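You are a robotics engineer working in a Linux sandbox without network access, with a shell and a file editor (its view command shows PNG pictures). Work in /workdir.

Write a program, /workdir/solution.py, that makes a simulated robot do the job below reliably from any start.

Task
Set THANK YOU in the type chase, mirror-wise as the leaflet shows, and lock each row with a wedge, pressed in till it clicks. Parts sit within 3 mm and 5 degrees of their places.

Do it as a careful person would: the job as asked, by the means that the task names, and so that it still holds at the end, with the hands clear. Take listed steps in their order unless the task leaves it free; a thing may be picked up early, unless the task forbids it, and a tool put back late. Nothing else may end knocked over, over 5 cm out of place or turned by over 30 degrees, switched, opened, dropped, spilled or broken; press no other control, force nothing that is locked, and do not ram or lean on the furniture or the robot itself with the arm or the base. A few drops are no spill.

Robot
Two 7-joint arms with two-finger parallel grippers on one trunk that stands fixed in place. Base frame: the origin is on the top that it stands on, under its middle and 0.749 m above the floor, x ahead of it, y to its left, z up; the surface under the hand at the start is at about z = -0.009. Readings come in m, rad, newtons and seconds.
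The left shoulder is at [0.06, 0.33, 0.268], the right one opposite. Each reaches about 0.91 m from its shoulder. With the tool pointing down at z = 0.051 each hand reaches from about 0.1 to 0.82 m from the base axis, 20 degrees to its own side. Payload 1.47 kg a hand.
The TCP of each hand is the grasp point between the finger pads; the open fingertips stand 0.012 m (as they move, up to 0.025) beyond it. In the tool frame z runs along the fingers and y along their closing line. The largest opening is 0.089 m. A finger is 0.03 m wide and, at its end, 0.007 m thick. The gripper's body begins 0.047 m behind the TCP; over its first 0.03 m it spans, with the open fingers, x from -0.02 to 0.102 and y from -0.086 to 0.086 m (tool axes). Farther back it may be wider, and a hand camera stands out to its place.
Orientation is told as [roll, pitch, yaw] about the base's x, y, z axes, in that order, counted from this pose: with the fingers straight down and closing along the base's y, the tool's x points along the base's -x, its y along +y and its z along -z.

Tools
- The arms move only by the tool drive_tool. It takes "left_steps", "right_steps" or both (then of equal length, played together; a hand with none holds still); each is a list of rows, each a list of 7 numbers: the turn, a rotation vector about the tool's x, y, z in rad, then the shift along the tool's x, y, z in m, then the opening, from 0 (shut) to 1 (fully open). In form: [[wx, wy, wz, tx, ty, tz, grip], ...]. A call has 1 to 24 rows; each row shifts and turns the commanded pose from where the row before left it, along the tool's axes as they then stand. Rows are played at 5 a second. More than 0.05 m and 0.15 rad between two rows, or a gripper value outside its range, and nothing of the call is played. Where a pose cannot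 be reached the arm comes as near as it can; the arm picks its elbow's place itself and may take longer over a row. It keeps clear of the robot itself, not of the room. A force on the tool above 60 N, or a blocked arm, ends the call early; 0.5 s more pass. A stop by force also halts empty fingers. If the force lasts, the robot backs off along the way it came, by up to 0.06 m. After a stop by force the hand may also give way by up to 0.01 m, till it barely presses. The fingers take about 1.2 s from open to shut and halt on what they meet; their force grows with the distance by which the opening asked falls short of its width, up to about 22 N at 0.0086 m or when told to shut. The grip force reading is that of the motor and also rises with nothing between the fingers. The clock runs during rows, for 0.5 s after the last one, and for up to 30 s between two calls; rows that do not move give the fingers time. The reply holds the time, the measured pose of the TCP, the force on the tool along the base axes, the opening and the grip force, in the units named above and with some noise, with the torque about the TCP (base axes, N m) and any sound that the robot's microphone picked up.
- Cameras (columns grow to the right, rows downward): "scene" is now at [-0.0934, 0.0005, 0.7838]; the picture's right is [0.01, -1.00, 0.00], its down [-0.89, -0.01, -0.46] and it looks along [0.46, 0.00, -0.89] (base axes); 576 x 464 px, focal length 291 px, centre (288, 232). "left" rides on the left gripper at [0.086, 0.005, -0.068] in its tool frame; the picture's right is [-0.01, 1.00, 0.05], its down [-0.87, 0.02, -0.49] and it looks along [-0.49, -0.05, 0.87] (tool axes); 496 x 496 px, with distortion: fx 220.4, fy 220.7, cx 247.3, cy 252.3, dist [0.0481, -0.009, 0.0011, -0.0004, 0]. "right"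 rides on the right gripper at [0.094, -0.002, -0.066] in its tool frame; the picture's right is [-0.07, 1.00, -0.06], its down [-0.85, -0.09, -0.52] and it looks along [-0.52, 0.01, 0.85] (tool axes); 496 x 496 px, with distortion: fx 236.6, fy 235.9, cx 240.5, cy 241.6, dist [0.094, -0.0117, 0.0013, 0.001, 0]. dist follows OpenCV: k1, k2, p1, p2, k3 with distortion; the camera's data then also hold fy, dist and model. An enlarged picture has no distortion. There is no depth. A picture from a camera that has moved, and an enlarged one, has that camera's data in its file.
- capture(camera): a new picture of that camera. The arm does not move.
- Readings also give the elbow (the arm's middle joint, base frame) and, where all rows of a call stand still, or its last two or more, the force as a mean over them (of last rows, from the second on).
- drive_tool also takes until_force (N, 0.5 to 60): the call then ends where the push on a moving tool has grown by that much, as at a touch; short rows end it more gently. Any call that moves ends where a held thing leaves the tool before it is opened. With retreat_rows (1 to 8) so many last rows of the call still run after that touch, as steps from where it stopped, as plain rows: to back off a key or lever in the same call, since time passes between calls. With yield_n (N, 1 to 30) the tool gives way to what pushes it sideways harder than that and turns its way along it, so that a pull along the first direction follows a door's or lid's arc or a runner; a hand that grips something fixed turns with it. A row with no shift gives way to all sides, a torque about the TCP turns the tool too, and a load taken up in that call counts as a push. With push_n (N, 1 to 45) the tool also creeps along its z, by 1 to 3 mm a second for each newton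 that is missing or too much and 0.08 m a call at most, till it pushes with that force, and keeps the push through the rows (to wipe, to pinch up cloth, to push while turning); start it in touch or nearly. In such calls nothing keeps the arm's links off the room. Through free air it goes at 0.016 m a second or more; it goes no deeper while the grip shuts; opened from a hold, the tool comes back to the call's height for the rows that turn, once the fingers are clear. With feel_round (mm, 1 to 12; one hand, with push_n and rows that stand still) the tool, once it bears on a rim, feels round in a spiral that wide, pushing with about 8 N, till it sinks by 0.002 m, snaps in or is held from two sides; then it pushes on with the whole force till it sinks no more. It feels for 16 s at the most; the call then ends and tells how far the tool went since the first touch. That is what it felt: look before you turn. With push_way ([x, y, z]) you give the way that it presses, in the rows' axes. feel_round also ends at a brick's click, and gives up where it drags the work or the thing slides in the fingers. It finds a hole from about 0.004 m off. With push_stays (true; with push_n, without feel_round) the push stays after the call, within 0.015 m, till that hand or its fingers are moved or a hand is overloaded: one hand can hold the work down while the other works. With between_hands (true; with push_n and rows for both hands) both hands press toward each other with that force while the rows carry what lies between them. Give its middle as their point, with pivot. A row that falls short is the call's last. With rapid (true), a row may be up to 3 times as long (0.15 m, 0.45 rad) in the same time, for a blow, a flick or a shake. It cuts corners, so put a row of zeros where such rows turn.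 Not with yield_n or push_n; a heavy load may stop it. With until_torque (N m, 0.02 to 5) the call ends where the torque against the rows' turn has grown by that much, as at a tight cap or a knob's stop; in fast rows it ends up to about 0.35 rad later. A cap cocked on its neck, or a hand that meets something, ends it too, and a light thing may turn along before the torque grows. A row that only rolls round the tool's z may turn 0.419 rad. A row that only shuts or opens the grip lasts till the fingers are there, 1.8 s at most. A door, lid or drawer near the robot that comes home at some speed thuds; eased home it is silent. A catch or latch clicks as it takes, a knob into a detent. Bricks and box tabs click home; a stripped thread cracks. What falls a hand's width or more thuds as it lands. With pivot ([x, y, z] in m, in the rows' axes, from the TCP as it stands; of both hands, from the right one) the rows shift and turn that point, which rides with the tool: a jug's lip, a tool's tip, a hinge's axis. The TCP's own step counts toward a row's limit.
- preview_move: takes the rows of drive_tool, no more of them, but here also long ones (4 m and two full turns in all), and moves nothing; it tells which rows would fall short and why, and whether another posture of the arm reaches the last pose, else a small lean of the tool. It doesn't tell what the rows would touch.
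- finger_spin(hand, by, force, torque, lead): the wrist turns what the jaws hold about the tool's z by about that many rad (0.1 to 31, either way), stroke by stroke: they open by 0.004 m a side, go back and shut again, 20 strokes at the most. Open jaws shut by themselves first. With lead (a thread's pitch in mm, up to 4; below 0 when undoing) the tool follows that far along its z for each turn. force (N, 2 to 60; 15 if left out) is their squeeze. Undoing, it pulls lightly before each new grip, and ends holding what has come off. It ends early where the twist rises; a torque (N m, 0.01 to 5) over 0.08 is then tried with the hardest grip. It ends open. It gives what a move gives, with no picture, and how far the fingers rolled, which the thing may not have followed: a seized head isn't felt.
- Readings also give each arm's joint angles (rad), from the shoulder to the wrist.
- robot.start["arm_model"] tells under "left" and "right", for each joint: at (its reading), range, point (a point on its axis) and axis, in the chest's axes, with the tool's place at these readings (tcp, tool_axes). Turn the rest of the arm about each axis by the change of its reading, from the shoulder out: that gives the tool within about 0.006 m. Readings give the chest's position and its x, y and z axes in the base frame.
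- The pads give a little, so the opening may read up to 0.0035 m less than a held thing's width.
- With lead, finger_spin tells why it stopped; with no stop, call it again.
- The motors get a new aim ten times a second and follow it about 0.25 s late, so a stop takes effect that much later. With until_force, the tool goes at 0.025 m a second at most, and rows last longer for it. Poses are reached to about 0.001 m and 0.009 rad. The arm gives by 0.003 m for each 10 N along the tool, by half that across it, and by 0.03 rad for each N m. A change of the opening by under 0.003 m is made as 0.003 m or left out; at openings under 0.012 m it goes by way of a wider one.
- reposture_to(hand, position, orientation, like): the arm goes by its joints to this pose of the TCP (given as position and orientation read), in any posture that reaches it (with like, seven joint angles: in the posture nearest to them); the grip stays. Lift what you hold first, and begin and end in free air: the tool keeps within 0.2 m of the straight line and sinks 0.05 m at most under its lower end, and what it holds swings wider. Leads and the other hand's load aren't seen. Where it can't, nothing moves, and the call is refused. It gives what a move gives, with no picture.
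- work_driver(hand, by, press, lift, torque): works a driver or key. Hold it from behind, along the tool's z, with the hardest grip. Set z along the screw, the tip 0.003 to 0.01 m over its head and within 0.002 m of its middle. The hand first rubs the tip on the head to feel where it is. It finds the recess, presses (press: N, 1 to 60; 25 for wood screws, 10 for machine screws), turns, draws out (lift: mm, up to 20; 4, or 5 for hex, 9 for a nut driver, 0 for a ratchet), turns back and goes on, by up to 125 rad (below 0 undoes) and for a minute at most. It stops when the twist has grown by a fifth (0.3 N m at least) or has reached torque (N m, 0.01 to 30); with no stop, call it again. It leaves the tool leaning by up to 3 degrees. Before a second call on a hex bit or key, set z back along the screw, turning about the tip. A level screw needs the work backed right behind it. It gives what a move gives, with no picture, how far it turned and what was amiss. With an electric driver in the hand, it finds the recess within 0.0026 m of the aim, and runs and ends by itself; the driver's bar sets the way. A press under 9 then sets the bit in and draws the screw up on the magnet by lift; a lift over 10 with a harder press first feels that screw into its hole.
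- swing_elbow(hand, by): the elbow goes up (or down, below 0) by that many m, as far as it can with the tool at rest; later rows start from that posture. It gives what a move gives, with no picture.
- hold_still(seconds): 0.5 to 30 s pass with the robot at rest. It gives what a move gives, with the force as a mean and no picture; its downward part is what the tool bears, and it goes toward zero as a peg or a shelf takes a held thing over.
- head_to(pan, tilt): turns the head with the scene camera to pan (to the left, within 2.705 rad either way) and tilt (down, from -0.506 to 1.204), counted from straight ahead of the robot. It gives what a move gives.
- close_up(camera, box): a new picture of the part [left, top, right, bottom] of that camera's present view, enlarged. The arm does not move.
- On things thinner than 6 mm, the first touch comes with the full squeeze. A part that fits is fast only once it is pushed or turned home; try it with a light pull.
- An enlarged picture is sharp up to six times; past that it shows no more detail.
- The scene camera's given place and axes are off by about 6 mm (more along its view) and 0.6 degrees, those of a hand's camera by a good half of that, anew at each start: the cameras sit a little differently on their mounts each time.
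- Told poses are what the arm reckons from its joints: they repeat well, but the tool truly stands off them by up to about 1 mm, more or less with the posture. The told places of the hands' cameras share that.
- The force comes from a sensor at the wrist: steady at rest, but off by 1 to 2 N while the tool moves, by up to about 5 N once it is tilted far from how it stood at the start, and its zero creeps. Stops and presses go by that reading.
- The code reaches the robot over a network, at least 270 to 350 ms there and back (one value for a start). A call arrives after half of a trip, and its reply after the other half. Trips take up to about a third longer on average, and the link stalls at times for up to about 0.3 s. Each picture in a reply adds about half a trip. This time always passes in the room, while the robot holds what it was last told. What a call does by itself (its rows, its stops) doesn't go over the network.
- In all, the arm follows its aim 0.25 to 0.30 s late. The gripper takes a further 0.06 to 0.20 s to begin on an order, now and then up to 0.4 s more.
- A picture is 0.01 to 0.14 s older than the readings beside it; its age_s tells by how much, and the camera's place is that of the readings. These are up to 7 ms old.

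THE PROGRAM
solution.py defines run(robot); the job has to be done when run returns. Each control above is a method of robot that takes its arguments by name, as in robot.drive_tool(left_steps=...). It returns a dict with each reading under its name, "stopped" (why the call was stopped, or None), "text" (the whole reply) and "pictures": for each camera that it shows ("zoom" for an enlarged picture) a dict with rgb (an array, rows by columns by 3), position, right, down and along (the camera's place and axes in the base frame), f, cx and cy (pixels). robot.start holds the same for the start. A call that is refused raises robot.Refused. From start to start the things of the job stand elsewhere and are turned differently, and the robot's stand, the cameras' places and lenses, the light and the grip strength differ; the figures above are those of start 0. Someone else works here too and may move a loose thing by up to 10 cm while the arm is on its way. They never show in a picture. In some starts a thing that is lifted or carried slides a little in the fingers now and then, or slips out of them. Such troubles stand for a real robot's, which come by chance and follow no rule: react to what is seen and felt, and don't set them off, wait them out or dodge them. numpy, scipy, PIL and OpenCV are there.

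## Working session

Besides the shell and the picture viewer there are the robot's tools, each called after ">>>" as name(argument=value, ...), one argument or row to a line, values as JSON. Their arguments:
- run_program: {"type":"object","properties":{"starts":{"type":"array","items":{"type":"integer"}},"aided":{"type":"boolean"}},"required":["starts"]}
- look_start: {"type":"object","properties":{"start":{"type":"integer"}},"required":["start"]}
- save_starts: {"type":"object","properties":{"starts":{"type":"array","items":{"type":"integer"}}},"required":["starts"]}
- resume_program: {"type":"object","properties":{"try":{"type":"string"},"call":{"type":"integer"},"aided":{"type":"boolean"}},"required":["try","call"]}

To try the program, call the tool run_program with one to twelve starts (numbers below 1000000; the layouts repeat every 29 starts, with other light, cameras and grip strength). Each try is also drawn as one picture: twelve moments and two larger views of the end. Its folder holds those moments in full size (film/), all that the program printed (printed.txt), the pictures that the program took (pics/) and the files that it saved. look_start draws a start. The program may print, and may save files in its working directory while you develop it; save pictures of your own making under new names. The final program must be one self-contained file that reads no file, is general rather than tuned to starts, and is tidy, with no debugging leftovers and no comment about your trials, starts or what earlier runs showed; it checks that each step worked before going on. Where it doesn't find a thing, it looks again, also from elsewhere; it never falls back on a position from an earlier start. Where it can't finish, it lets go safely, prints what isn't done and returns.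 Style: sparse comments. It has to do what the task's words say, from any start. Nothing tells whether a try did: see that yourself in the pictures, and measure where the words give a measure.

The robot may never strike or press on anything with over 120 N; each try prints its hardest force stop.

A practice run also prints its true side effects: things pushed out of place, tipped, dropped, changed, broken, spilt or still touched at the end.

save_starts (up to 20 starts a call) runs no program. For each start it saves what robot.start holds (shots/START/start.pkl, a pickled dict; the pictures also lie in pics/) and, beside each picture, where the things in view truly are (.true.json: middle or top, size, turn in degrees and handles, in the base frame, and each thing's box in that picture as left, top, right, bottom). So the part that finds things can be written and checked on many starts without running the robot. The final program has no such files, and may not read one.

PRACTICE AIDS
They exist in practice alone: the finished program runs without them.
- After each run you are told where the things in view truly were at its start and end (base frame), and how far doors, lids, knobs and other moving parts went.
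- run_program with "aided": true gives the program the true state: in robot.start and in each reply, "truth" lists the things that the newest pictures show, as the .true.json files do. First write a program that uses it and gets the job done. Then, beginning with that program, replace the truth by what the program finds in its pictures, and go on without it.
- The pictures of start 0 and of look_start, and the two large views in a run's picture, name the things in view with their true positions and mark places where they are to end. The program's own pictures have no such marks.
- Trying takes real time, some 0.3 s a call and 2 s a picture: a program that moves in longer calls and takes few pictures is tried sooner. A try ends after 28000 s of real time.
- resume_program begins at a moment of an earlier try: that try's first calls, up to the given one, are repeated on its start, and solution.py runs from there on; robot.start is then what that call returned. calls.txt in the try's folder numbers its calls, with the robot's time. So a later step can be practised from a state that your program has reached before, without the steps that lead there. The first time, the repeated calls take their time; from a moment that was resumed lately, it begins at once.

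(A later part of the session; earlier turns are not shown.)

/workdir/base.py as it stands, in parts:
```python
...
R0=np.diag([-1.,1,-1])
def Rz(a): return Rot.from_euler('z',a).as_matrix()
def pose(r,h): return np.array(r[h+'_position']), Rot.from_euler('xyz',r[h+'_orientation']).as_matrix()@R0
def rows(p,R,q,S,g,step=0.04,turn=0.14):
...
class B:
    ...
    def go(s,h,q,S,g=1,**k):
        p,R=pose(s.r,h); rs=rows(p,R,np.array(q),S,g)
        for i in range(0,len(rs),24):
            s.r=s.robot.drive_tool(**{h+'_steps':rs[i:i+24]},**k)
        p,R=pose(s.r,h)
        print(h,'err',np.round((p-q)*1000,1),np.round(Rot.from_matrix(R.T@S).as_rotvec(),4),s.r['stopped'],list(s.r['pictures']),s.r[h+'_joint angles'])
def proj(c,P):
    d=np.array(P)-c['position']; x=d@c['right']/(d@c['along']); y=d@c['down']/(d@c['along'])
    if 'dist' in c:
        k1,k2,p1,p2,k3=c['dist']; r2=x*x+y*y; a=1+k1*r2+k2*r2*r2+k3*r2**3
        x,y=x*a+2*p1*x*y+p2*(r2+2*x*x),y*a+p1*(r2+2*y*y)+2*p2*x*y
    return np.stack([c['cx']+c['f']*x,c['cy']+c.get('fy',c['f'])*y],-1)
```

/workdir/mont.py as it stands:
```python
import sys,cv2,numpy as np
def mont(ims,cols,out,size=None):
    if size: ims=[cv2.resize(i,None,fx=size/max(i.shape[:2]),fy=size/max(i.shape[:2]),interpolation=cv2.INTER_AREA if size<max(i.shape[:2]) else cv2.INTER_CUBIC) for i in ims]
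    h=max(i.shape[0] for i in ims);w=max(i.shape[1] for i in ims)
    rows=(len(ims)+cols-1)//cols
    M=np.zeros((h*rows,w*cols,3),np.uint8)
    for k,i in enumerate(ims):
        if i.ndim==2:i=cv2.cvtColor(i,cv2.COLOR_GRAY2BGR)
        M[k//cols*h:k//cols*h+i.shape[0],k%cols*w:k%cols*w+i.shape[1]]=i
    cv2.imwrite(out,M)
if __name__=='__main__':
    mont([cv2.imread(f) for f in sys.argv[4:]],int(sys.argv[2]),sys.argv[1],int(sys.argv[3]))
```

View /tmp/m.png

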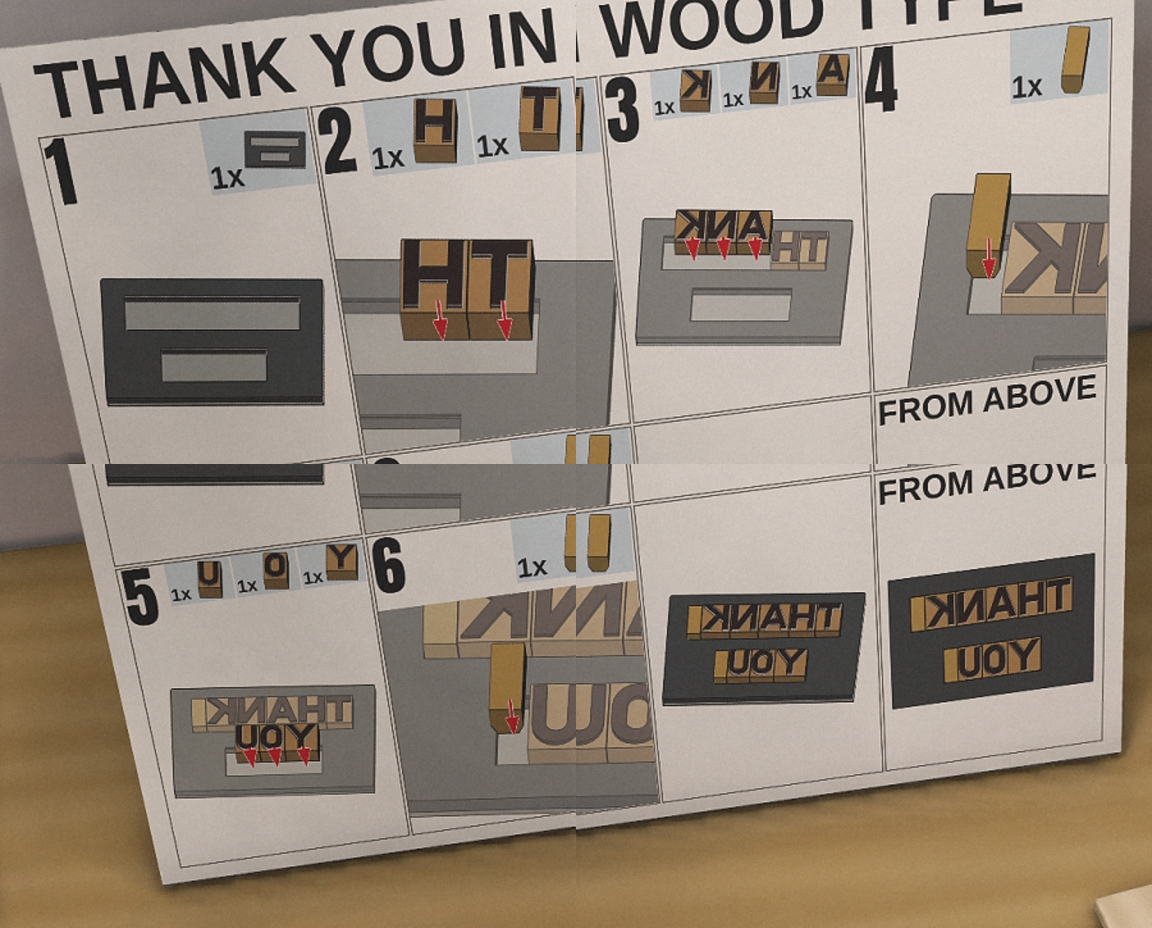

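View /tmp/m2.png

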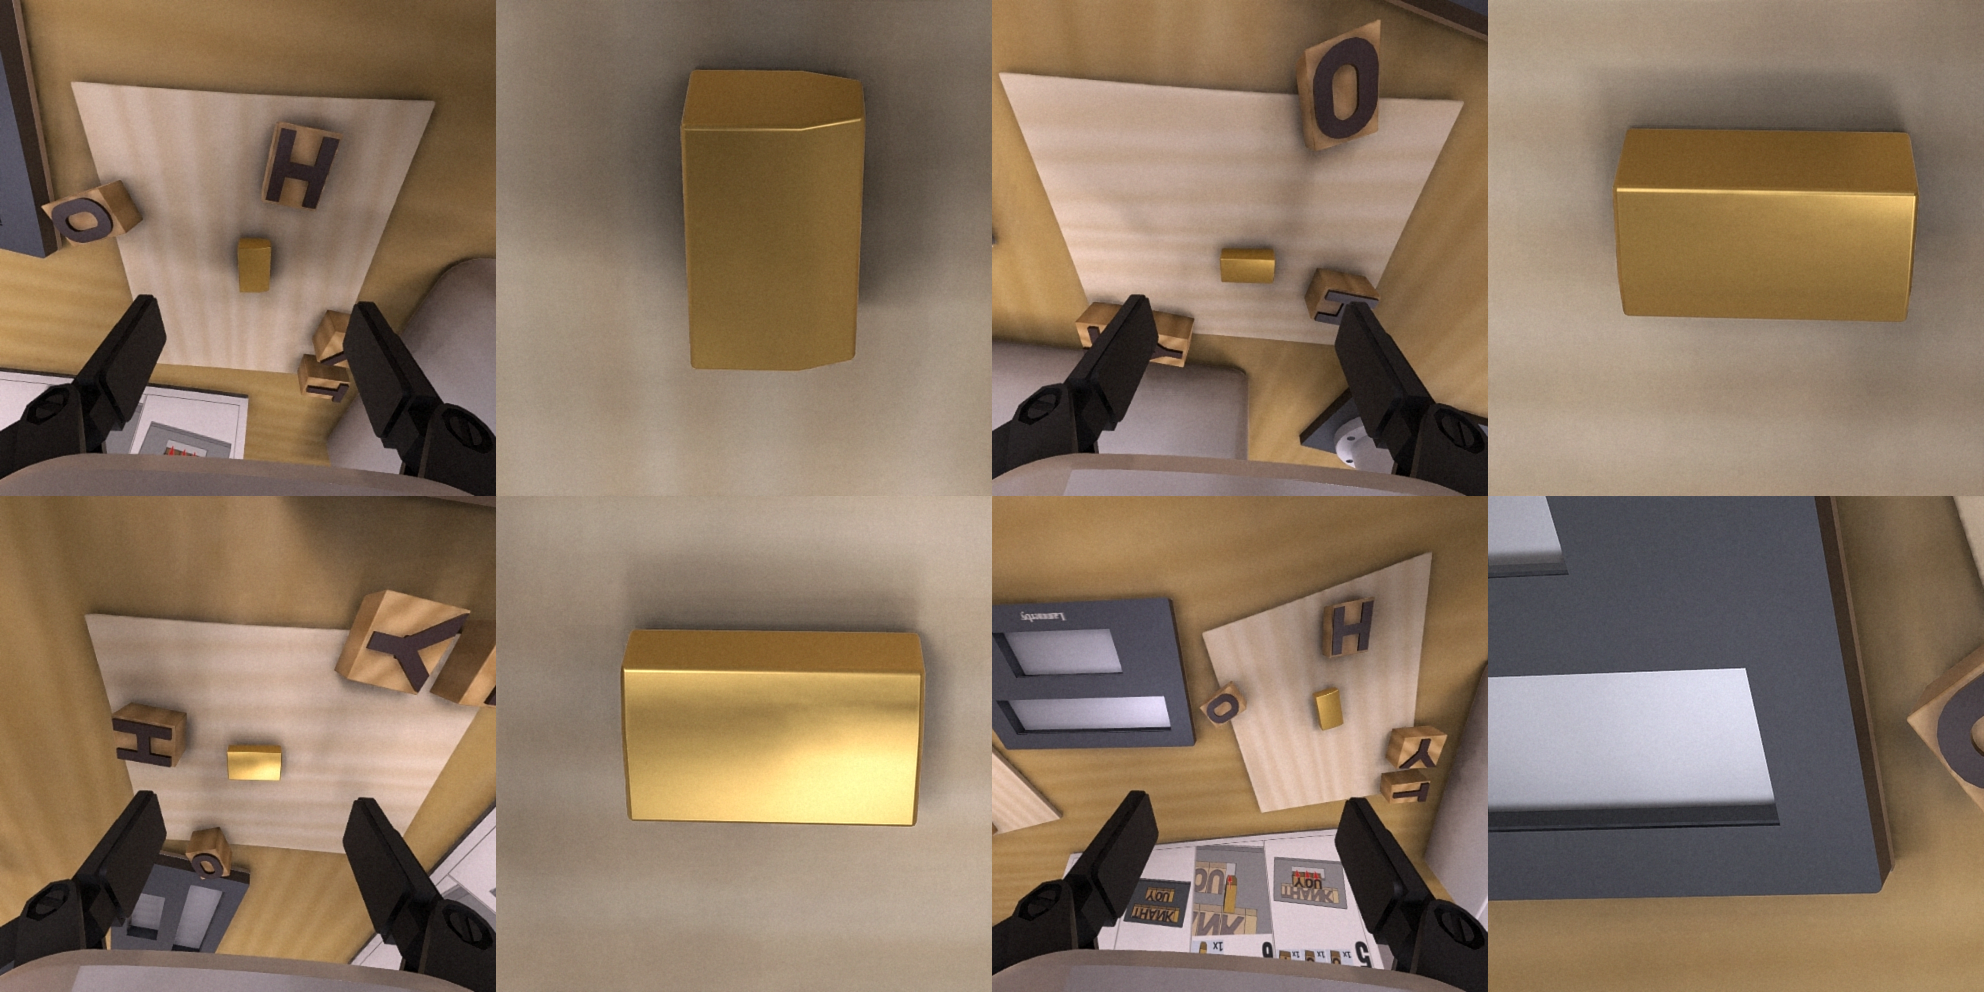

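>>> save_starts(
  starts=[29,58,87,30,59,88,34,63,92,41,70,42,71,44,73,49,78,33,62,37],
)

```text
shots/29: start.pkl, pics/000_scene.true.json, pics/000_right.true.json, pics/000_left.true.json
shots/58: start.pkl, pics/000_scene.true.json, pics/000_right.true.json, pics/000_left.true.json
shots/87: start.pkl, pics/000_scene.true.json, pics/000_right.true.json, pics/000_left.true.json
shots/30: start.pkl, pics/000_scene.true.json, pics/000_right.true.json, pics/000_left.true.json
shots/59: start.pkl, pics/000_scene.true.json, pics/000_right.true.json, pics/000_left.true.json
shots/88: start.pkl, pics/000_scene.true.json, pics/000_right.true.json, pics/000_left.true.json
shots/34: start.pkl, pics/000_scene.true.json, pics/000_right.true.json, pics/000_left.true.json
shots/63: start.pkl, pics/000_scene.true.json, pics/000_right.true.json, pics/000_left.true.json
shots/92: start.pkl, pics/000_scene.true.json, pics/000_right.true.json, pics/000_left.true.json
shots/41: start.pkl, pics/000_scene.true.json, pics/000_right.true.json, pics/000_left.true.json
shots/70: start.pkl, pics/000_scene.true.json, pics/000_right.true.json, pics/000_left.true.json
shots/42: start.pkl, pics/000_scene.true.json, pics/000_right.true.json, pics/000_left.true.json
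shots/71: start.pkl, pics/000_scene.true.json, pics/000_right.true.json, pics/000_left.true.json
shots/44: start.pkl, pics/000_scene.true.json, pics/000_right.true.json, pics/000_left.true.json
shots/73: start.pkl, pics/000_scene.true.json, pics/000_right.true.json, pics/000_left.true.json
shots/49: start.pkl, pics/000_scene.true.json, pics/000_right.true.json, pics/000_left.true.json
shots/78: start.pkl, pics/000_scene.true.json, pics/000_right.true.json, pics/000_left.true.json
shots/33: start.pkl, pics/000_scene.true.json, pics/000_right.true.json, pics/000_left.true.json
shots/62: start.pkl, pics/000_scene.true.json, pics/000_right.true.json, pics/000_left.true.json
shots/37: start.pkl, pics/000_scene.true.json, pics/000_right.true.json, pics/000_left.true.json
```

```bash
cd /workdir && python3 - <<'E'
import json,pickle,glob,collections
for i in (0,29,58,1,30,59,5,34,63):
    t=json.load(open(f'/workdir/shots/{i}/pics/000_scene.true.json'))['things']
    print(i,' | '.join(f"{x['name'].replace('letter ','').replace(' block','').replace('type ','')[:7]} {x['centre'][0]:.3f},{x['centre'][1]:.3f} {x.get('yaw',0):.0f} t{x.get('tilt')}" for x in t))
c=collections.Counter(); tl=[]
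for f in glob.glob('shots/*/pics/*.true.json'):
    for x in json.load(open(f))['things']:
        c[x['name']]+=1
        if 'scene' in f and 'block' in x['name'] and x['tilt']>0: tl.append((x['tilt'],f.split('/')[1]))
        if 'scene' in f and 'wedge' in x['name'] and abs(x['tilt']-90)>0: print(f,x)
print(c); print(sorted(tl))
E
python3 mont.py /tmp/m.png 4 480 $(for i in 7 8 9 10 11 12 13 14 15 16 17 20; do echo shots/$i/pics/000_scene.png; done)
```

```text
0 chase 0.273,-0.077 -88 t0 | t 0.379,0.259 12 t0 | h 0.225,0.165 98 t0 | a 0.499,-0.340 35 t0 | n 0.337,-0.304 75 t0 | k 0.292,-0.247 167 t0 | y 0.330,0.253 -84 t0 | o 0.287,0.066 35 t0 | u 0.473,-0.293 -4 t0 | locking 0.292,0.165 109 t90 | locking 0.293,-0.300 -173 t90 | leaflet 0.599,0.030 -79 t0 | right b 0.382,-0.292 -72 t0 | left bo 0.310,0.162 -74 t0
29 chase 0.273,-0.077 -88 t0 | t 0.379,0.259 12 t0 | h 0.225,0.165 98 t0 | a 0.499,-0.340 35 t0 | n 0.337,-0.304 75 t0 | k 0.292,-0.247 167 t0 | y 0.330,0.253 -84 t0 | o 0.287,0.066 35 t0 | u 0.473,-0.293 -4 t0 | locking 0.292,0.165 109 t90 | locking 0.293,-0.300 -173 t90 | leaflet 0.599,0.030 -79 t0 | left bo 0.310,0.162 -74 t0 | right b 0.382,-0.292 -72 t0 | yellow  0.359,0.431 0 tNone | shirt b 0.368,0.430 10 t0
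58 chase 0.273,-0.077 -88 t0 | t 0.379,0.259 12 t0 | h 0.225,0.165 98 t0 | a 0.499,-0.340 35 t0 | n 0.337,-0.304 75 t0 | k 0.292,-0.247 167 t0 | y 0.330,0.253 -84 t0 | o 0.287,0.066 35 t0 | u 0.473,-0.293 -4 t0 | locking 0.292,0.165 109 t90 | locking 0.293,-0.300 -173 t90 | right b 0.382,-0.292 -72 t0 | leaflet 0.599,0.030 -79 t0 | left bo 0.310,0.162 -74 t0
1 chase 0.255,0.046 133 t0 | t 0.212,-0.078 -121 t19 | h 0.236,0.280 -29 t0 | a 0.219,-0.260 -141 t0 | n 0.181,0.273 -1 t0 | k 0.320,-0.105 -30 t14 | y 0.393,0.253 -146 t0 | o 0.100,-0.208 158 t0 | u 0.297,0.355 -103 t0 | locking 0.257,0.194 -104 t90 | locking 0.161,-0.277 75 t90 | leaflet 0.516,0.039 -99 t0 | yellow  0.444,0.502 0 tNone | shirt b 0.453,0.498 -11 t0 | left bo 0.294,0.287 -104 t0 | right b 0.212,-0.185 -101 t0
30 chase 0.255,0.046 133 t0 | t 0.213,-0.081 -122 t24 | h 0.236,0.280 -29 t0 | a 0.219,-0.259 -141 t0 | n 0.181,0.273 -1 t0 | k 0.320,-0.103 -30 t13 | y 0.393,0.254 -146 t0 | o 0.100,-0.208 158 t0 | u 0.296,0.355 -103 t0 | locking 0.257,0.197 -102 t90 | locking 0.166,-0.272 -70 t98 | leaflet 0.516,0.039 -99 t0 | yellow  0.444,0.502 0 tNone | shirt b 0.453,0.498 -11 t0 | left bo 0.294,0.287 -104 t0 | mailer  0.462,0.871 -101 t0
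59 chase 0.255,0.046 133 t0 | t 0.212,-0.081 -120 t24 | h 0.236,0.280 -29 t0 | a 0.219,-0.259 -141 t0 | n 0.181,0.273 -1 t0 | k 0.320,-0.105 -30 t14 | y 0.393,0.254 -146 t0 | o 0.100,-0.208 158 t0 | u 0.296,0.355 -103 t0 | locking 0.258,0.194 -100 t61 | locking 0.162,-0.276 73 t90 | yellow  0.444,0.502 0 tNone | leaflet 0.516,0.039 -99 t0 | shirt b 0.453,0.498 -11 t0 | left bo 0.294,0.287 -104 t0 | mailer  0.462,0.871 -101 t0
5 chase 0.373,-0.052 -159 t0 | t 0.271,-0.178 98 t90 | h 0.350,-0.210 155 t0 | a 0.486,-0.156 10 t0 | n 0.384,0.227 33 t0 | k 0.254,0.193 53 t0 | y 0.400,0.120 107 t0 | o 0.375,-0.371 -106 t0 | u 0.264,0.085 107 t0 | locking 0.264,0.268 87 t90 | locking 0.285,-0.274 -113 t90 | left bo 0.308,0.176 -84 t0 | leaflet 0.592,0.001 -79 t0 | yellow  0.346,0.442 0 tNone | shirt b 0.356,0.441 11 t0 | right b 0.385,-0.287 -86 t0
34 chase 0.373,-0.052 -159 t0 | t 0.269,-0.174 98 t90 | h 0.350,-0.210 155 t0 | a 0.486,-0.157 10 t0 | n 0.385,0.226 33 t0 | k 0.255,0.193 53 t0 | y 0.400,0.119 107 t0 | o 0.375,-0.371 -106 t0 | u 0.264,0.084 107 t0 | locking 0.264,0.267 87 t90 | locking 0.285,-0.274 -113 t90 | left bo 0.308,0.176 -84 t0 | leaflet 0.592,0.000 -79 t0 | right b 0.385,-0.287 -86 t0 | yellow  0.347,0.442 0 tNone | shirt b 0.356,0.440 11 t0
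63 chase 0.373,-0.052 -159 t0 | t 0.270,-0.179 99 t90 | h 0.350,-0.210 155 t0 | a 0.486,-0.157 10 t0 | n 0.385,0.226 33 t0 | k 0.255,0.193 53 t0 | y 0.400,0.119 107 t0 | o 0.375,-0.371 -106 t0 | u 0.264,0.084 107 t0 | locking 0.264,0.267 87 t90 | locking 0.285,-0.274 -113 t90 | right b 0.385,-0.287 -86 t0 | leaflet 0.592,0.000 -79 t0 | left bo 0.308,0.176 -84 t0 | yellow  0.347,0.442 0 tNone | shirt b 0.356,0.440 11 t0
shots/33/pics/000_scene.true.json {'name': 'locking wedge', 'centre': [0.332, -0.352, 0.008], 'size': [0.014, 0.034, 0.02], 'yaw': -101.0, 'tilt': 98, 'foot_top_z': [-0.005, 0.021], 'box': [382, 229, 394, 237]}
shots/42/pics/000_scene.true.json {'name': 'locking wedge', 'centre': [0.301, -0.224, 0.007], 'size': [0.014, 0.034, 0.02], 'yaw': 91.0, 'tilt': 95, 'foot_top_z': [-0.008, 0.022], 'box': [330, 229, 341, 238]}
shots/62/pics/000_scene.true.json {'name': 'locking wedge', 'centre': [0.332, -0.352, 0.008], 'size': [0.014, 0.034, 0.02], 'yaw': -101.0, 'tilt': 98, 'foot_top_z': [-0.005, 0.021], 'box': [381, 216, 392, 223]}
shots/71/pics/000_scene.true.json {'name': 'locking wedge', 'centre': [0.301, -0.224, 0.007], 'size': [0.014, 0.034, 0.02], 'yaw': 91.0, 'tilt': 95, 'foot_top_z': [-0.008, 0.022], 'box': [315, 206, 328, 217]}
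shots/70/pics/000_scene.true.json {'name': 'locking wedge', 'centre': [0.484, -0.016, 0.013], 'size': [0.015, 0.036, 0.021], 'yaw': -21.0, 'tilt': 94, 'foot_top_z': [0.0, 0.026], 'box': [242, 204, 250, 212]}
shots/13/pics/000_scene.true.json {'name': 'locking wedge', 'centre': [0.301, -0.224, 0.007], 'size': [0.014, 0.034, 0.02], 'yaw': 91.0, 'tilt': 95, 'foot_top_z': [-0.008, 0.022], 'box': [313, 206, 323, 216]}
shots/30/pics/000_scene.true.json {'name': 'locking wedge', 'centre': [0.166, -0.272, 0.004], 'size': [0.015, 0.036, 0.021], 'yaw': -70.0, 'tilt': 98, 'foot_top_z': [-0.008, 0.015], 'box': [372, 258, 383, 270]}
shots/59/pics/000_scene.true.json {'name': 'locking wedge', 'centre': [0.258, 0.194, 0.001], 'size': [0.015, 0.036, 0.021], 'yaw': -100.0, 'tilt': 61, 'foot_top_z': [-0.01, 0.013], 'box': [229, 250, 238, 261]}
shots/41/pics/000_scene.true.json {'name': 'locking wedge', 'centre': [0.484, -0.016, 0.013], 'size': [0.015, 0.036, 0.021], 'yaw': -19.0, 'tilt': 94, 'foot_top_z': [0.0, 0.026], 'box': [233, 189, 243, 199]}
shots/12/pics/000_scene.true.json {'name': 'locking wedge', 'centre': [0.484, -0.016, 0.013], 'size': [0.015, 0.036, 0.021], 'yaw': -19.0, 'tilt': 94, 'foot_top_z': [0.0, 0.026], 'box': [261, 194, 269, 202]}
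shots/16/pics/000_scene.true.json {'name': 'locking wedge', 'centre': [0.244, -0.248, 0.003], 'size': [0.014, 0.035, 0.021], 'yaw': -126.0, 'tilt': 93, 'foot_top_z': [-0.009, 0.015], 'box': [346, 253, 360, 264]}
Counter({'locking wedge': 246, 'type chase': 123, 'letter t block': 123, 'letter h block': 123, 'letter n block': 123, 'letter k block': 123, 'letter y block': 123, 'letter o block': 123, 'letter u block': 123, 'type leaflet': 123, 'left type board': 123, 'right type board': 117, 'letter a block': 114, 'yellow star t-shirt': 75, 'shirt basket': 72, 'mailer leaflet': 6})
[(12, '33'), (13, '30'), (13, '4'), (13, '4'), (13, '62'), (13, '62'), (14, '1'), (14, '19'), (14, '59'), (14, '88'), (15, '33'), (15, '71'), (16, '15'), (16, '37'), (16, '44'), (16, '73'), (17, '15'), (17, '6'), (17, '7'), (17, '8'), (18, '13'), (18, '33'), (18, '4'), (18, '44'), (18, '62'), (18, '73'), (19, '1'), (19, '42'), (21, '14'), (21, '19'), (22, '88'), (23, '3'), (24, '30'), (24, '59'), (25, '2'), (90, '34'), (90, '5'), (90, '63'), (90, '92')]
```

View /tmp/m.png

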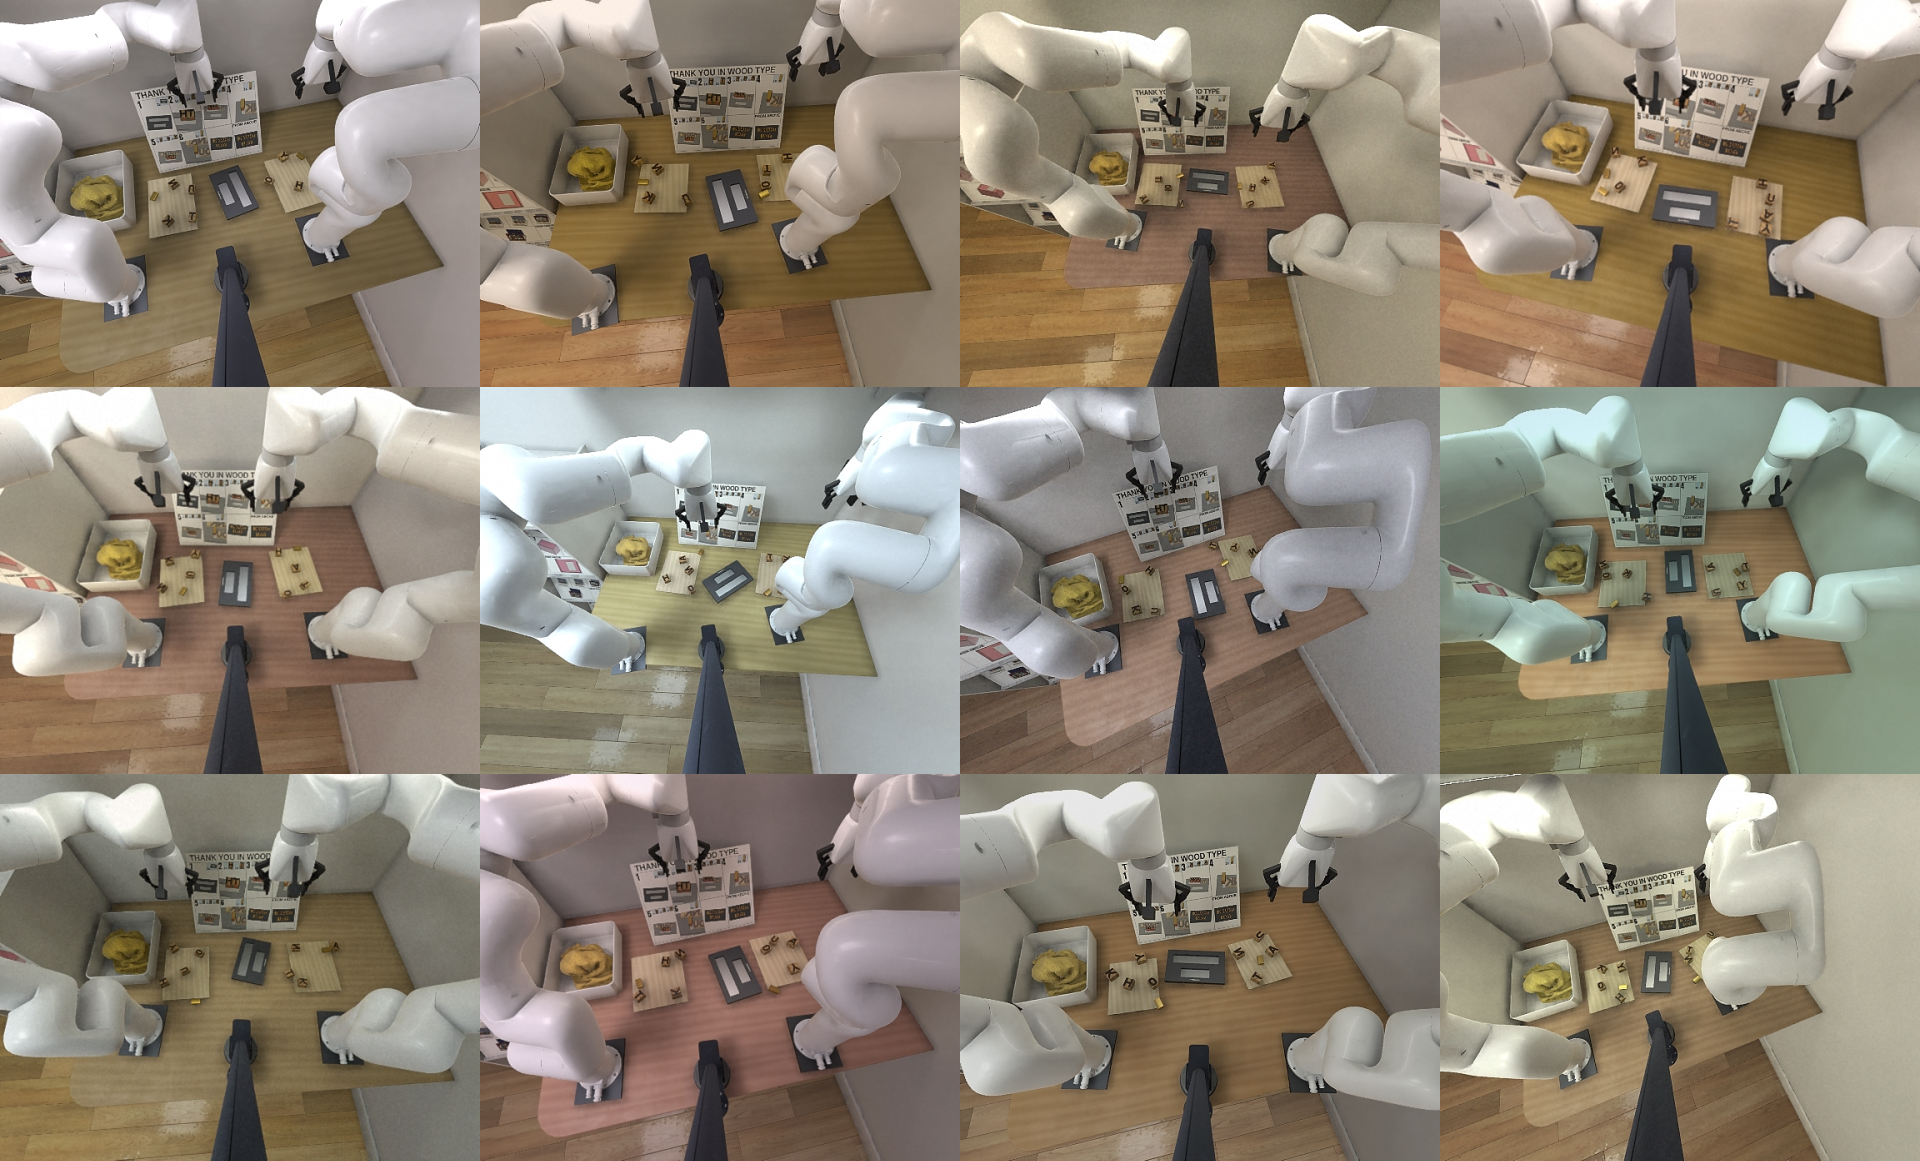

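```bash
cd /workdir && python3 - <<'E'
import json,pickle,glob,numpy as np
from scipy.spatial.transform import Rotation as Rot
np.set_printoptions(precision=4,suppress=True,linewidth=150)
for s in (0,1):
  d=pickle.load(open(f'shots/{s}/start.pkl','rb'))
  for h in ('left','right'):
    m=d['arm_model'][h]
    q=np.array([0,0,0,np.pi,0,0,0.])
    R=np.eye(3);t=np.zeros(3);P=[];A=[]
    for i in range(7):
        a=np.array(m['axis'][i]);p=np.array(m['point'][i])
        P.append(R@p+t);A.append(R@a)
        Ri=Rot.from_rotvec(a*(q[i]-m['at'][i])).as_matrix()
        t=t+R@(p-Ri@p);R=R@Ri
    if s==0: print(h,np.hstack([P,A]))
    print(R@m['tcp']+t,(R@np.array(m['tool_axes']).T).round(3).tolist())
def boxd(p,b):
    a=np.radians(b['yaw']);d=np.array(p[:2])-b['centre'][:2]
    l=np.array([d[0]*np.cos(a)+d[1]*np.sin(a),-d[0]*np.sin(a)+d[1]*np.cos(a)])
    return np.linalg.norm(np.maximum(np.abs(l)-np.array(b['size'][:2])/2,0))
allp=[]
for i in range(21):
    t=json.load(open(f'/workdir/shots/{i}/pics/000_scene.true.json'))['things']
    parts=[x for x in t if 'block' in x['name'] or 'wedge' in x['name']]
    allp+=[x['centre'] for x in parts]
    o=f'{i} n={len(parts)} '
    for n in ('shirt basket','type leaflet','type chase'):
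        b=[x for x in t if x['name']==n]
        if b: o+=f"{n[5:]} {[int(1000*v) for v in sorted(boxd(x['centre'],b[0]) for x in parts)[:2]]} "
        if b and n=='shirt basket': o+=str(b[0]['size'])
    o+=' base '+str([int(1000*v) for v in sorted(min(np.hypot(x['centre'][0]-.06,x['centre'][1]-s) for s in (.33,-.33)) for x in parts)[:4]])
    o+=' pair '+str([int(1000*v) for v in sorted(np.hypot(*(np.array(a['centre'])-b['centre'])[:2]) for k,a in enumerate(parts) for b in parts[:k])[:4]])
    print(o)
print(np.min(allp,0),np.max(allp,0))
import collections
r=collections.defaultdict(list)
for i in range(21):
    t=json.load(open(f'/workdir/shots/{i}/pics/000_scene.true.json'))['things']
    c=t[0]['size']; s=(c[0]+c[1])/(0.204+0.128)
    for x in t:
        if 'block' in x['name'] or 'wedge' in x['name'] or 'chase' in x['name']: r[x['name']].append(np.array(x['size'])/s*1000)
        elif 'board' in x['name'] or 'leaflet' in x['name']: r[x['name']].append(np.array(x['size'])*1000)
for k,v in r.items(): print(k,np.mean(v,0).round(2),np.std(v,0).round(2))
E
```

```text
left [[ 0.06    0.33    0.      0.      0.     -1.    ]
 [ 0.06    0.33    0.      0.      1.      0.    ]
 [ 0.06    0.33    0.2931 -0.      0.     -1.    ]
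 [ 0.1125  0.33    0.2931  0.      1.      0.    ]
 [ 0.19    0.33   -0.0494  0.0001 -0.      1.    ]
 [ 0.19    0.33   -0.0494 -0.0002  1.      0.    ]
 [ 0.266   0.33   -0.1464  0.0002 -0.0001  1.    ]]
[ 0.2659  0.33   -0.2963] [[1.0, 0.0, -0.0], [0.0, -1.0, 0.0], [-0.0, -0.0, -1.0]]
right [[ 0.06   -0.33    0.      0.      0.      1.    ]
 [ 0.06   -0.33    0.      0.0001  1.      0.    ]
 [ 0.06   -0.33    0.293   0.      0.      1.    ]
 [ 0.1126 -0.3299  0.293   0.      1.     -0.    ]
 [ 0.1901 -0.33   -0.0494  0.     -0.0001 -1.    ]
 [ 0.1901 -0.33   -0.0494 -0.      1.     -0.0001]
 [ 0.2661 -0.3299 -0.1465  0.0001 -0.     -1.    ]]
[ 0.2661 -0.3299 -0.2963] [[1.0, 0.0, 0.0], [0.0, -1.0, -0.0], [0.0, 0.0, -1.0]]
[ 0.2661  0.3301 -0.2962] [[1.0, 0.0, 0.0], [0.0, -1.0, 0.0], [0.0, -0.0, -1.0]]
[ 0.2658 -0.3301 -0.2963] [[1.0, -0.0, -0.0], [-0.0, -1.0, -0.0], [-0.0, 0.0, -1.0]]
0 n=10 leaflet [94, 121] chase [36, 65]  base [233, 234, 246, 278] pair [44, 49, 53, 53]
1 n=10  basket [64, 145] [0.288, 0.212, 0.09]leaflet [58, 74] chase [35, 47]  base [114, 128, 133, 173] pair [55, 60, 88, 92]
2 n=10  basket [65, 69] [0.31, 0.226, 0.086]leaflet [43, 103] chase [72, 81]  base [184, 206, 213, 237] pair [61, 62, 62, 65]
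3 n=10 leaflet [85, 95] chase [88, 89]  base [186, 224, 266, 287] pair [82, 84, 85, 87]
4 n=10  basket [81, 166] [0.3, 0.232, 0.081]leaflet [61, 82] chase [38, 41]  base [174, 223, 232, 240] pair [61, 65, 69, 71]
5 n=10  basket [34, 97] [0.309, 0.236, 0.092]leaflet [37, 69] chase [40, 72]  base [213, 231, 237, 260] pair [75, 85, 91, 97]
6 n=10  basket [103, 115] [0.269, 0.207, 0.083]leaflet [78, 167] chase [77, 79]  base [183, 190, 210, 231] pair [40, 42, 54, 84]
7 n=9 leaflet [72, 88] chase [77, 80]  base [192, 234, 267, 294] pair [72, 74, 82, 85]
8 n=9  basket [46, 74] [0.294, 0.211, 0.089]leaflet [65, 103] chase [52, 65]  base [197, 223, 282, 324] pair [34, 68, 71, 71]
9 n=10  basket [65, 117] [0.294, 0.233, 0.091]leaflet [137, 155] chase [41, 52]  base [140, 228, 246, 250] pair [59, 66, 75, 83]
10 n=10 leaflet [61, 72] chase [54, 111]  base [125, 163, 206, 209] pair [46, 59, 62, 63]
11 n=10  basket [59, 77] [0.298, 0.237, 0.085]leaflet [48, 60] chase [119, 126]  base [194, 196, 204, 223] pair [74, 82, 83, 84]
12 n=10 leaflet [54, 93] chase [63, 84]  base [145, 147, 228, 325] pair [71, 75, 85, 85]
13 n=10 leaflet [42, 65] chase [61, 122]  base [184, 238, 239, 260] pair [46, 57, 77, 83]
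14 n=10 leaflet [107, 133] chase [70, 80]  base [138, 150, 186, 204] pair [43, 58, 67, 87]
15 n=10  basket [39, 64] [0.285, 0.212, 0.081]leaflet [94, 109] chase [90, 97]  base [166, 191, 211, 238] pair [39, 59, 86, 90]
16 n=10 leaflet [77, 95] chase [42, 84]  base [201, 241, 253, 286] pair [51, 53, 61, 72]
17 n=10 leaflet [75, 94] chase [38, 52]  base [254, 256, 277, 295] pair [61, 76, 78, 79]
18 n=10  basket [62, 128] [0.304, 0.231, 0.081]leaflet [77, 140] chase [89, 90]  base [151, 201, 205, 232] pair [53, 55, 58, 63]
19 n=10  basket [70, 73] [0.29, 0.204, 0.08]leaflet [103, 116] chase [103, 117]  base [261, 264, 267, 295] pair [53, 57, 61, 67]
20 n=9 leaflet [66, 101] chase [78, 78]  base [137, 221, 255, 267] pair [50, 53, 84, 88]
[ 0.1   -0.442 -0.001] [0.516 0.355 0.02 ]
type chase [204.01 127.99  15.99] [0.23 0.23 0.27]
letter t block [26.03 34.05 23.36] [0.3  0.26 0.29]
letter h block [27.58 34.05 23.36] [0.25 0.26 0.29]
letter a block [32.02 34.05 23.32] [0.29 0.27 0.3 ]
letter n block [29.03 34.05 23.36] [0.3  0.26 0.29]
letter k block [30.49 34.05 23.36] [0.29 0.26 0.29]
letter y block [33.53 34.05 23.36] [0.31 0.26 0.29]
letter o block [25.   34.05 23.36] [0.32 0.26 0.29]
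letter u block [23.92 34.05 23.36] [0.31 0.26 0.29]
locking wedge [13.98 34.05 19.98] [0.26 0.26 0.29]
type leaflet [420. 193. 265.] [0. 0. 0.]
right type board [178.81 220.24   8.05] [ 9.28 10.53  0.21]
left type board [178.81 220.24   8.05] [ 9.28 10.53  0.21]
```

```bash
cd /workdir && cat >> base.py <<'E'

import pickle,time
SIDE={'left':1,'right':-1}
LINK=np.array([[0,0,0],[0,0,0],[0,0,.293],[.0525,0,.293],[.13,0,-.0495],[.13,0,-.0495],[.206,0,-.1465],[.206,0,-.2963]])
def rot(w): return cv2.Rodrigues(np.asarray(w,float))[0]
def fk(h,q):
    s=SIDE[h]; ax=np.array([[0,0,-s],[0,1,0],[0,0,-s],[0,1,0],[0,0,s],[0,1,0],[0,0,s]],float)
    R=np.eye(3);p=np.array([.06,.33*s,.2682]);P=[];A=[]
    for i in range(7):
        P.append(p);A.append(R@ax[i]);R=R@rot(ax[i]*(q[i]-(np.pi if i==3 else 0)));p=p+R@(LINK[i+1]-LINK[i])
    return p,R@np.diag([1.,-1,-1]),np.array(P),np.array(A)
def ik(h,p,R,j3=0):
    s=SIDE[h];az=np.arctan2(p[1]-.33*s,p[0]-.06)
    q=np.array([-s*az,0,j3,2.4,0,.74,0]); _,S,_,_=fk(h,q); M=S.T@R
    q[6]=-s*np.arctan2(M[1,0]-M[0,1],M[0,0]+M[1,1])
    for k in range(40):
        t,S,P,A=fk(h,q); e=np.r_[p-t,.2*Rot.from_matrix(R@S.T).as_rotvec()]
        if np.linalg.norm(e)<1e-5: break
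        J=np.hstack([np.cross(A,t-P),.2*A]).T;J[:,2]=0
        d=J.T@np.linalg.solve(J@J.T+1e-4*np.eye(6),e);q=q+d*min(1,.4/np.abs(d).max())
    q[6]=(q[6]+np.pi)%(2*np.pi)-np.pi
    return q
LOG=[]
def jump(b,h,p,R):
    p=np.array(p,float);q=ik(h,p,R);t=time.time();c=b.r['clock']
    try: b.r=b.robot.reposture_to(hand=h,position=p.tolist(),orientation=Rot.from_matrix(R@R0).as_euler('xyz').tolist(),like=q.tolist())
    except b.robot.Refused as e: print('refused',e,q.round(2)); return False
    P,S=pose(b.r,h)
    print('jump',h,q.round(2),np.round(b.r[h+'_joint angles']-q,2),np.round((P-p)*1e3,1),'dt %.1f real %.1f'%(b.r['clock']-c,time.time()-t),b.r['stopped'])
    return True
def cam_now(b,h):
    c=dict(b.robot.start['pictures'][h]); 
    if h=='scene': return c
    p0,S0=pose(b.robot.start,h);p,S=pose(b.r,h);D=S@S0.T
    c['position']=p+D@(c['position']-p0)
    for k in('right','down','along'):c[k]=D@c[k]
    return c
def zoom(b,h,P,rad,tag=''):
    c=cam_now(b,h);u=proj(c,P);k=c['f']*rad/((np.array(P)-c['position'])@c['along']);H,W=c['rgb'].shape[:2]
    box=[int(max(0,u[0]-k)),int(max(0,u[1]-k)),int(min(W,u[0]+k)),int(min(H,u[1]+k))]
    r=b.robot.close_up(camera=h,box=box)
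    LOG.append(dict(tag=tag,cam=h,pic=r['pictures']['zoom'],truth=r.get('truth'),read={k:v for k,v in b.r.items() if k not in('pictures','truth')}))
def save(): pickle.dump(LOG,open('log.pkl','wb'))
E
cat base.py > solution.py; cat >> solution.py <<'E'
def run(robot):
    b=B(robot)
    T={x['name']:x for x in robot.start['truth']}
    jump(b,'left',[.33,.36,.33],Rz(.6)@R0);jump(b,'right',[.33,-.33,.33],Rz(-.6)@R0)
    print(b.r['text'])
    C=np.array(T['type chase']['centre'])
    for yaw,tilt in ((0,0),(90,0),(180,0),(270,0),(0,25),(180,25)):
        S=Rz(np.radians(yaw))@rot([0,np.radians(tilt),0])@R0
        p=C-S@np.array([0.03,0,0.12])
        if jump(b,'right',p,S): zoom(b,'right',C,.14,'chase')
    for n in 'ankuthyo':
        h='right' if n in 'anku' else 'left'
        if n=='t': jump(b,'right',[.33,-.33,.33],Rz(-.6)@R0)
        t=T[f'letter {n} block'];C=np.array(t['centre'])
        for yaw,tilt in ((70,28),(-60,0)):
            S=Rz(np.radians(yaw))@rot([0,np.radians(tilt),0])@R0
            p=C-S@np.array([0.0,0,0.11])
            if jump(b,h,p,S): zoom(b,h,C,.035,n)
    jump(b,'right',[.33,-.15,.2],Rz(np.pi/2)@rot([0,-.8,0])@R0)
    S=Rz(np.pi)@R0
    jump(b,'left',[.33,.0,.2],S)
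    for g in (1,.4,0):
        b.r=robot.drive_tool(left_steps=[[0,0,0,0,0,0,g]]);print(g,b.r['left_grip_width'],b.r['left_grip_force'])
        zoom(b,'right',[.33,0,.22],.09,'fing')
    jump(b,'left',[.33,.0,.2],Rz(np.pi*1.5+.4)@R0)
    jump(b,'left',[.33,.0,.2],Rz(np.pi*1.5)@R0)
    for g in (0,.5,1):
        b.r=robot.drive_tool(left_steps=[[0,0,0,0,0,0,g]]);print(g,b.r['left_grip_width'],b.r['left_grip_force'])
        zoom(b,'right',[.33,0,.23],.11,'fing')
    jump(b,'left',[.3,.1,.13],Rz(np.pi)@R0)
    zoom(b,'right',[.33,.1,.23],.18,'fing')
    save()
E
```

```text
(no output)
```

>>> run_program(
  starts=[0],
  aided=true,
)

```text
start 0: the program ran to its end; ended at 164 s after 65 calls; force stops 0; side effects: none; picture: runs/006_start0/film.png
truly, at the start (base frame, m): type chase middle [0.273, -0.077, -0.001], turned -88.0 degrees; letter t block middle [0.379, 0.259, 0.011], turned 12.0 degrees; letter h block middle [0.225, 0.165, 0.011], turned 98.0 degrees; letter a block middle [0.499, -0.34, 0.011], turned 35.0 degrees; letter n block middle [0.337, -0.304, 0.011], turned 75.0 degrees; letter k block middle [0.292, -0.247, 0.011], turned 167.0 degrees; letter y block middle [0.33, 0.253, 0.011], turned -84.0 degrees; letter o block middle [0.287, 0.066, 0.011], turned 35.0 degrees; letter u block middle [0.473, -0.293, 0.011], turned -4.0 degrees; locking wedge middle [0.292, 0.165, 0.006], turned 109.0 degrees; locking wedge middle [0.293, -0.3, 0.006], turned -173.0 degrees; type leaflet middle [0.599, 0.03, 0.124], turned -79.0 degrees; right type board middle [0.382, -0.292, -0.005], turned -72.0 degrees; left type board middle [0.31, 0.162, -0.005], turned -74.0 degrees
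truly, at the end (base frame, m): type chase middle [0.273, -0.077, -0.001], turned -88.0 degrees; letter t block middle [0.379, 0.259, 0.011], turned 12.0 degrees; letter h block middle [0.225, 0.165, 0.011], turned 98.0 degrees; letter a block middle [0.499, -0.34, 0.011], turned 35.0 degrees; letter n block middle [0.337, -0.304, 0.011], turned 75.0 degrees; letter k block middle [0.292, -0.247, 0.011], turned 167.0 degrees; letter y block middle [0.33, 0.253, 0.011], turned -84.0 degrees; letter o block middle [0.287, 0.066, 0.011], turned 35.0 degrees; letter u block middle [0.473, -0.293, 0.011], turned -4.0 degrees; locking wedge middle [0.292, 0.165, 0.006], turned 109.0 degrees; locking wedge middle [0.293, -0.3, 0.006], turned -173.0 degrees; left type board middle [0.31, 0.162, -0.005], turned -74.0 degrees; right type board middle [0.382, -0.292, -0.005], turned -72.0 degrees; type leaflet middle [0.599, 0.03, 0.124], turned -79.0 degrees; yellow star t-shirt middle [0.359, 0.431, 0.027], its own corners (two of the hem, then the upper outer ends) [[0.377, 0.354, -0.004], [0.356, 0.423, -0.004], [0.446, 0.497, -0.004], [0.293, 0.363, -0.004]], the middle of its top edge [0.366, 0.518, 0.0], 20% lying open; shirt basket middle [0.368, 0.43, 0.032], turned 10.0 degrees
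2.52 -0.27  1.16  2.76] [-0.13 -0.    0.13  0.    0.01 -0.   -0.01] [ 0.2 -0.1 -0.1] dt 6.9 real 4.4 None
jump right [ 0.34 -0.67  0.    2.94 -0.    0.87 -1.75] [ 0.02  0.   -0.02 -0.   -0.02  0.    0.01] [ 0.1 -0.1 -0.3] dt 6.6 real 4.2 None
jump right [ 0.37  0.3   0.    2.03 -0.39  1.18  2.51] [ 0.01 -0.   -0.01  0.    0.   -0.01 -0.01] [ 0.1 -0.3  0.1] dt 6.4 real 4.1 None
jump right [ 0.09 -0.02  0.    2.4  -0.    0.76 -2.01] [-0.08 -0.    0.08 -0.    0.    0.    0.  ] [-0.5 -0.3  0.4] dt 6.6 real 3.9 None
jump right [-0.   -0.72  0.    2.36  0.    1.5  -2.54] [-0.02 -0.01  0.01  0.    0.01 -0.   -0.01] [-0.3  0.1  0. ] dt 2.4 real 1.4 None
jump left [-0.18 -0.06  0.    2.49  0.5   1.02 -2.43] [ 0.03 -0.   -0.03  0.    0.    0.   -0.  ] [-0.5  0.2 -0. ] dt 1.9 real 1.2 None
jump left [ 0.22 -0.32  0.    2.7   0.    0.76  2.31] [-0.04 -0.    0.04 -0.    0.02  0.   -0.02] [-0.1  0.3  0.3] dt 6.9 real 4.4 None
jump left [ 0.13 -0.71  0.    3.04  0.57  1.01 -2.15] [ 0.02  0.   -0.03 -0.   -0.02 -0.01  0.02] [-0.1 -0.  -0. ] dt 6.5 real 4.0 None
jump left [ 0.79 -0.74  0.    2.98 -0.    0.9   2.88] [-0.05 -0.    0.05  0.    0.05 -0.   -0.04] [ 0.6  0.3 -0.2] dt 7.2 real 4.4 None
jump left [-0.19 -0.22  0.    2.66  0.49  1.02 -2.44] [ 0.03  0.01 -0.03 -0.   -0.01  0.    0.01] [ 0.4  0.5 -0.2] dt 7.5 real 4.7 None
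jump left [ 0.28 -0.5   0.    2.84 -0.    0.8   2.37] [-0.03  0.    0.03 -0.    0.02  0.   -0.02] [ 0.2  0.5 -0.3] dt 6.9 real 4.6 None
jump left [ 0.49 -0.29  0.    2.77  0.76  0.74 -2.02] [ 0.03 -0.   -0.03  0.   -0.01 -0.    0.01] [-0.1  0.3  0.3] dt 6.5 real 4.0 None
jump left [ 0.86 -0.24  0.    2.63  0.    0.75  2.96] [-0.08 -0.    0.08 -0.    0.02  0.   -0.02] [-0.2 -0.1 -0.1] dt 7.1 real 4.4 None
jump right [ 0.13 -0.58  0.    2.8   0.96  1.05  1.13] [-0.02 -0.    0.02 -0.    0.    0.01  0.  ] [-0.1  0.1 -0.1] dt 5.7 real 3.6 None
jump left [ 0.89 -0.11  0.    2.25  0.    1.    0.89] [ 0.03 -0.   -0.04 -0.   -0.   -0.    0.  ] [ 0.1 -0.3  0.4] dt 3.4 real 2.2 None
1 0.0888 0.0
0.4 0.036 0.1
0 0.0 17.8
jump left [ 0.89 -0.11  0.    2.25  0.    1.    2.86] [-0.11 -0.    0.11  0.    0.01 -0.   -0.01] [-0.4 -0.2 -0.1] dt 3.8 real 3.1 None
jump left [ 0.89 -0.11  0.    2.25  0.    1.    2.46] [-0.1  -0.    0.1   0.    0.01 -0.   -0.01] [ 0.  -0.  -0.2] dt 1.5 real 1.5 None
0 0.0 18.2
0.5 0.0445 0.0
1 0.0883 0.1
jump left [ 0.76 -0.32  0.    2.67 -0.    0.79  0.76] [-0.01 -0.    0.01  0.    0.01  0.   -0.01] [-0.2  0.4  0. ] dt 3.5 real 2.1 None
```

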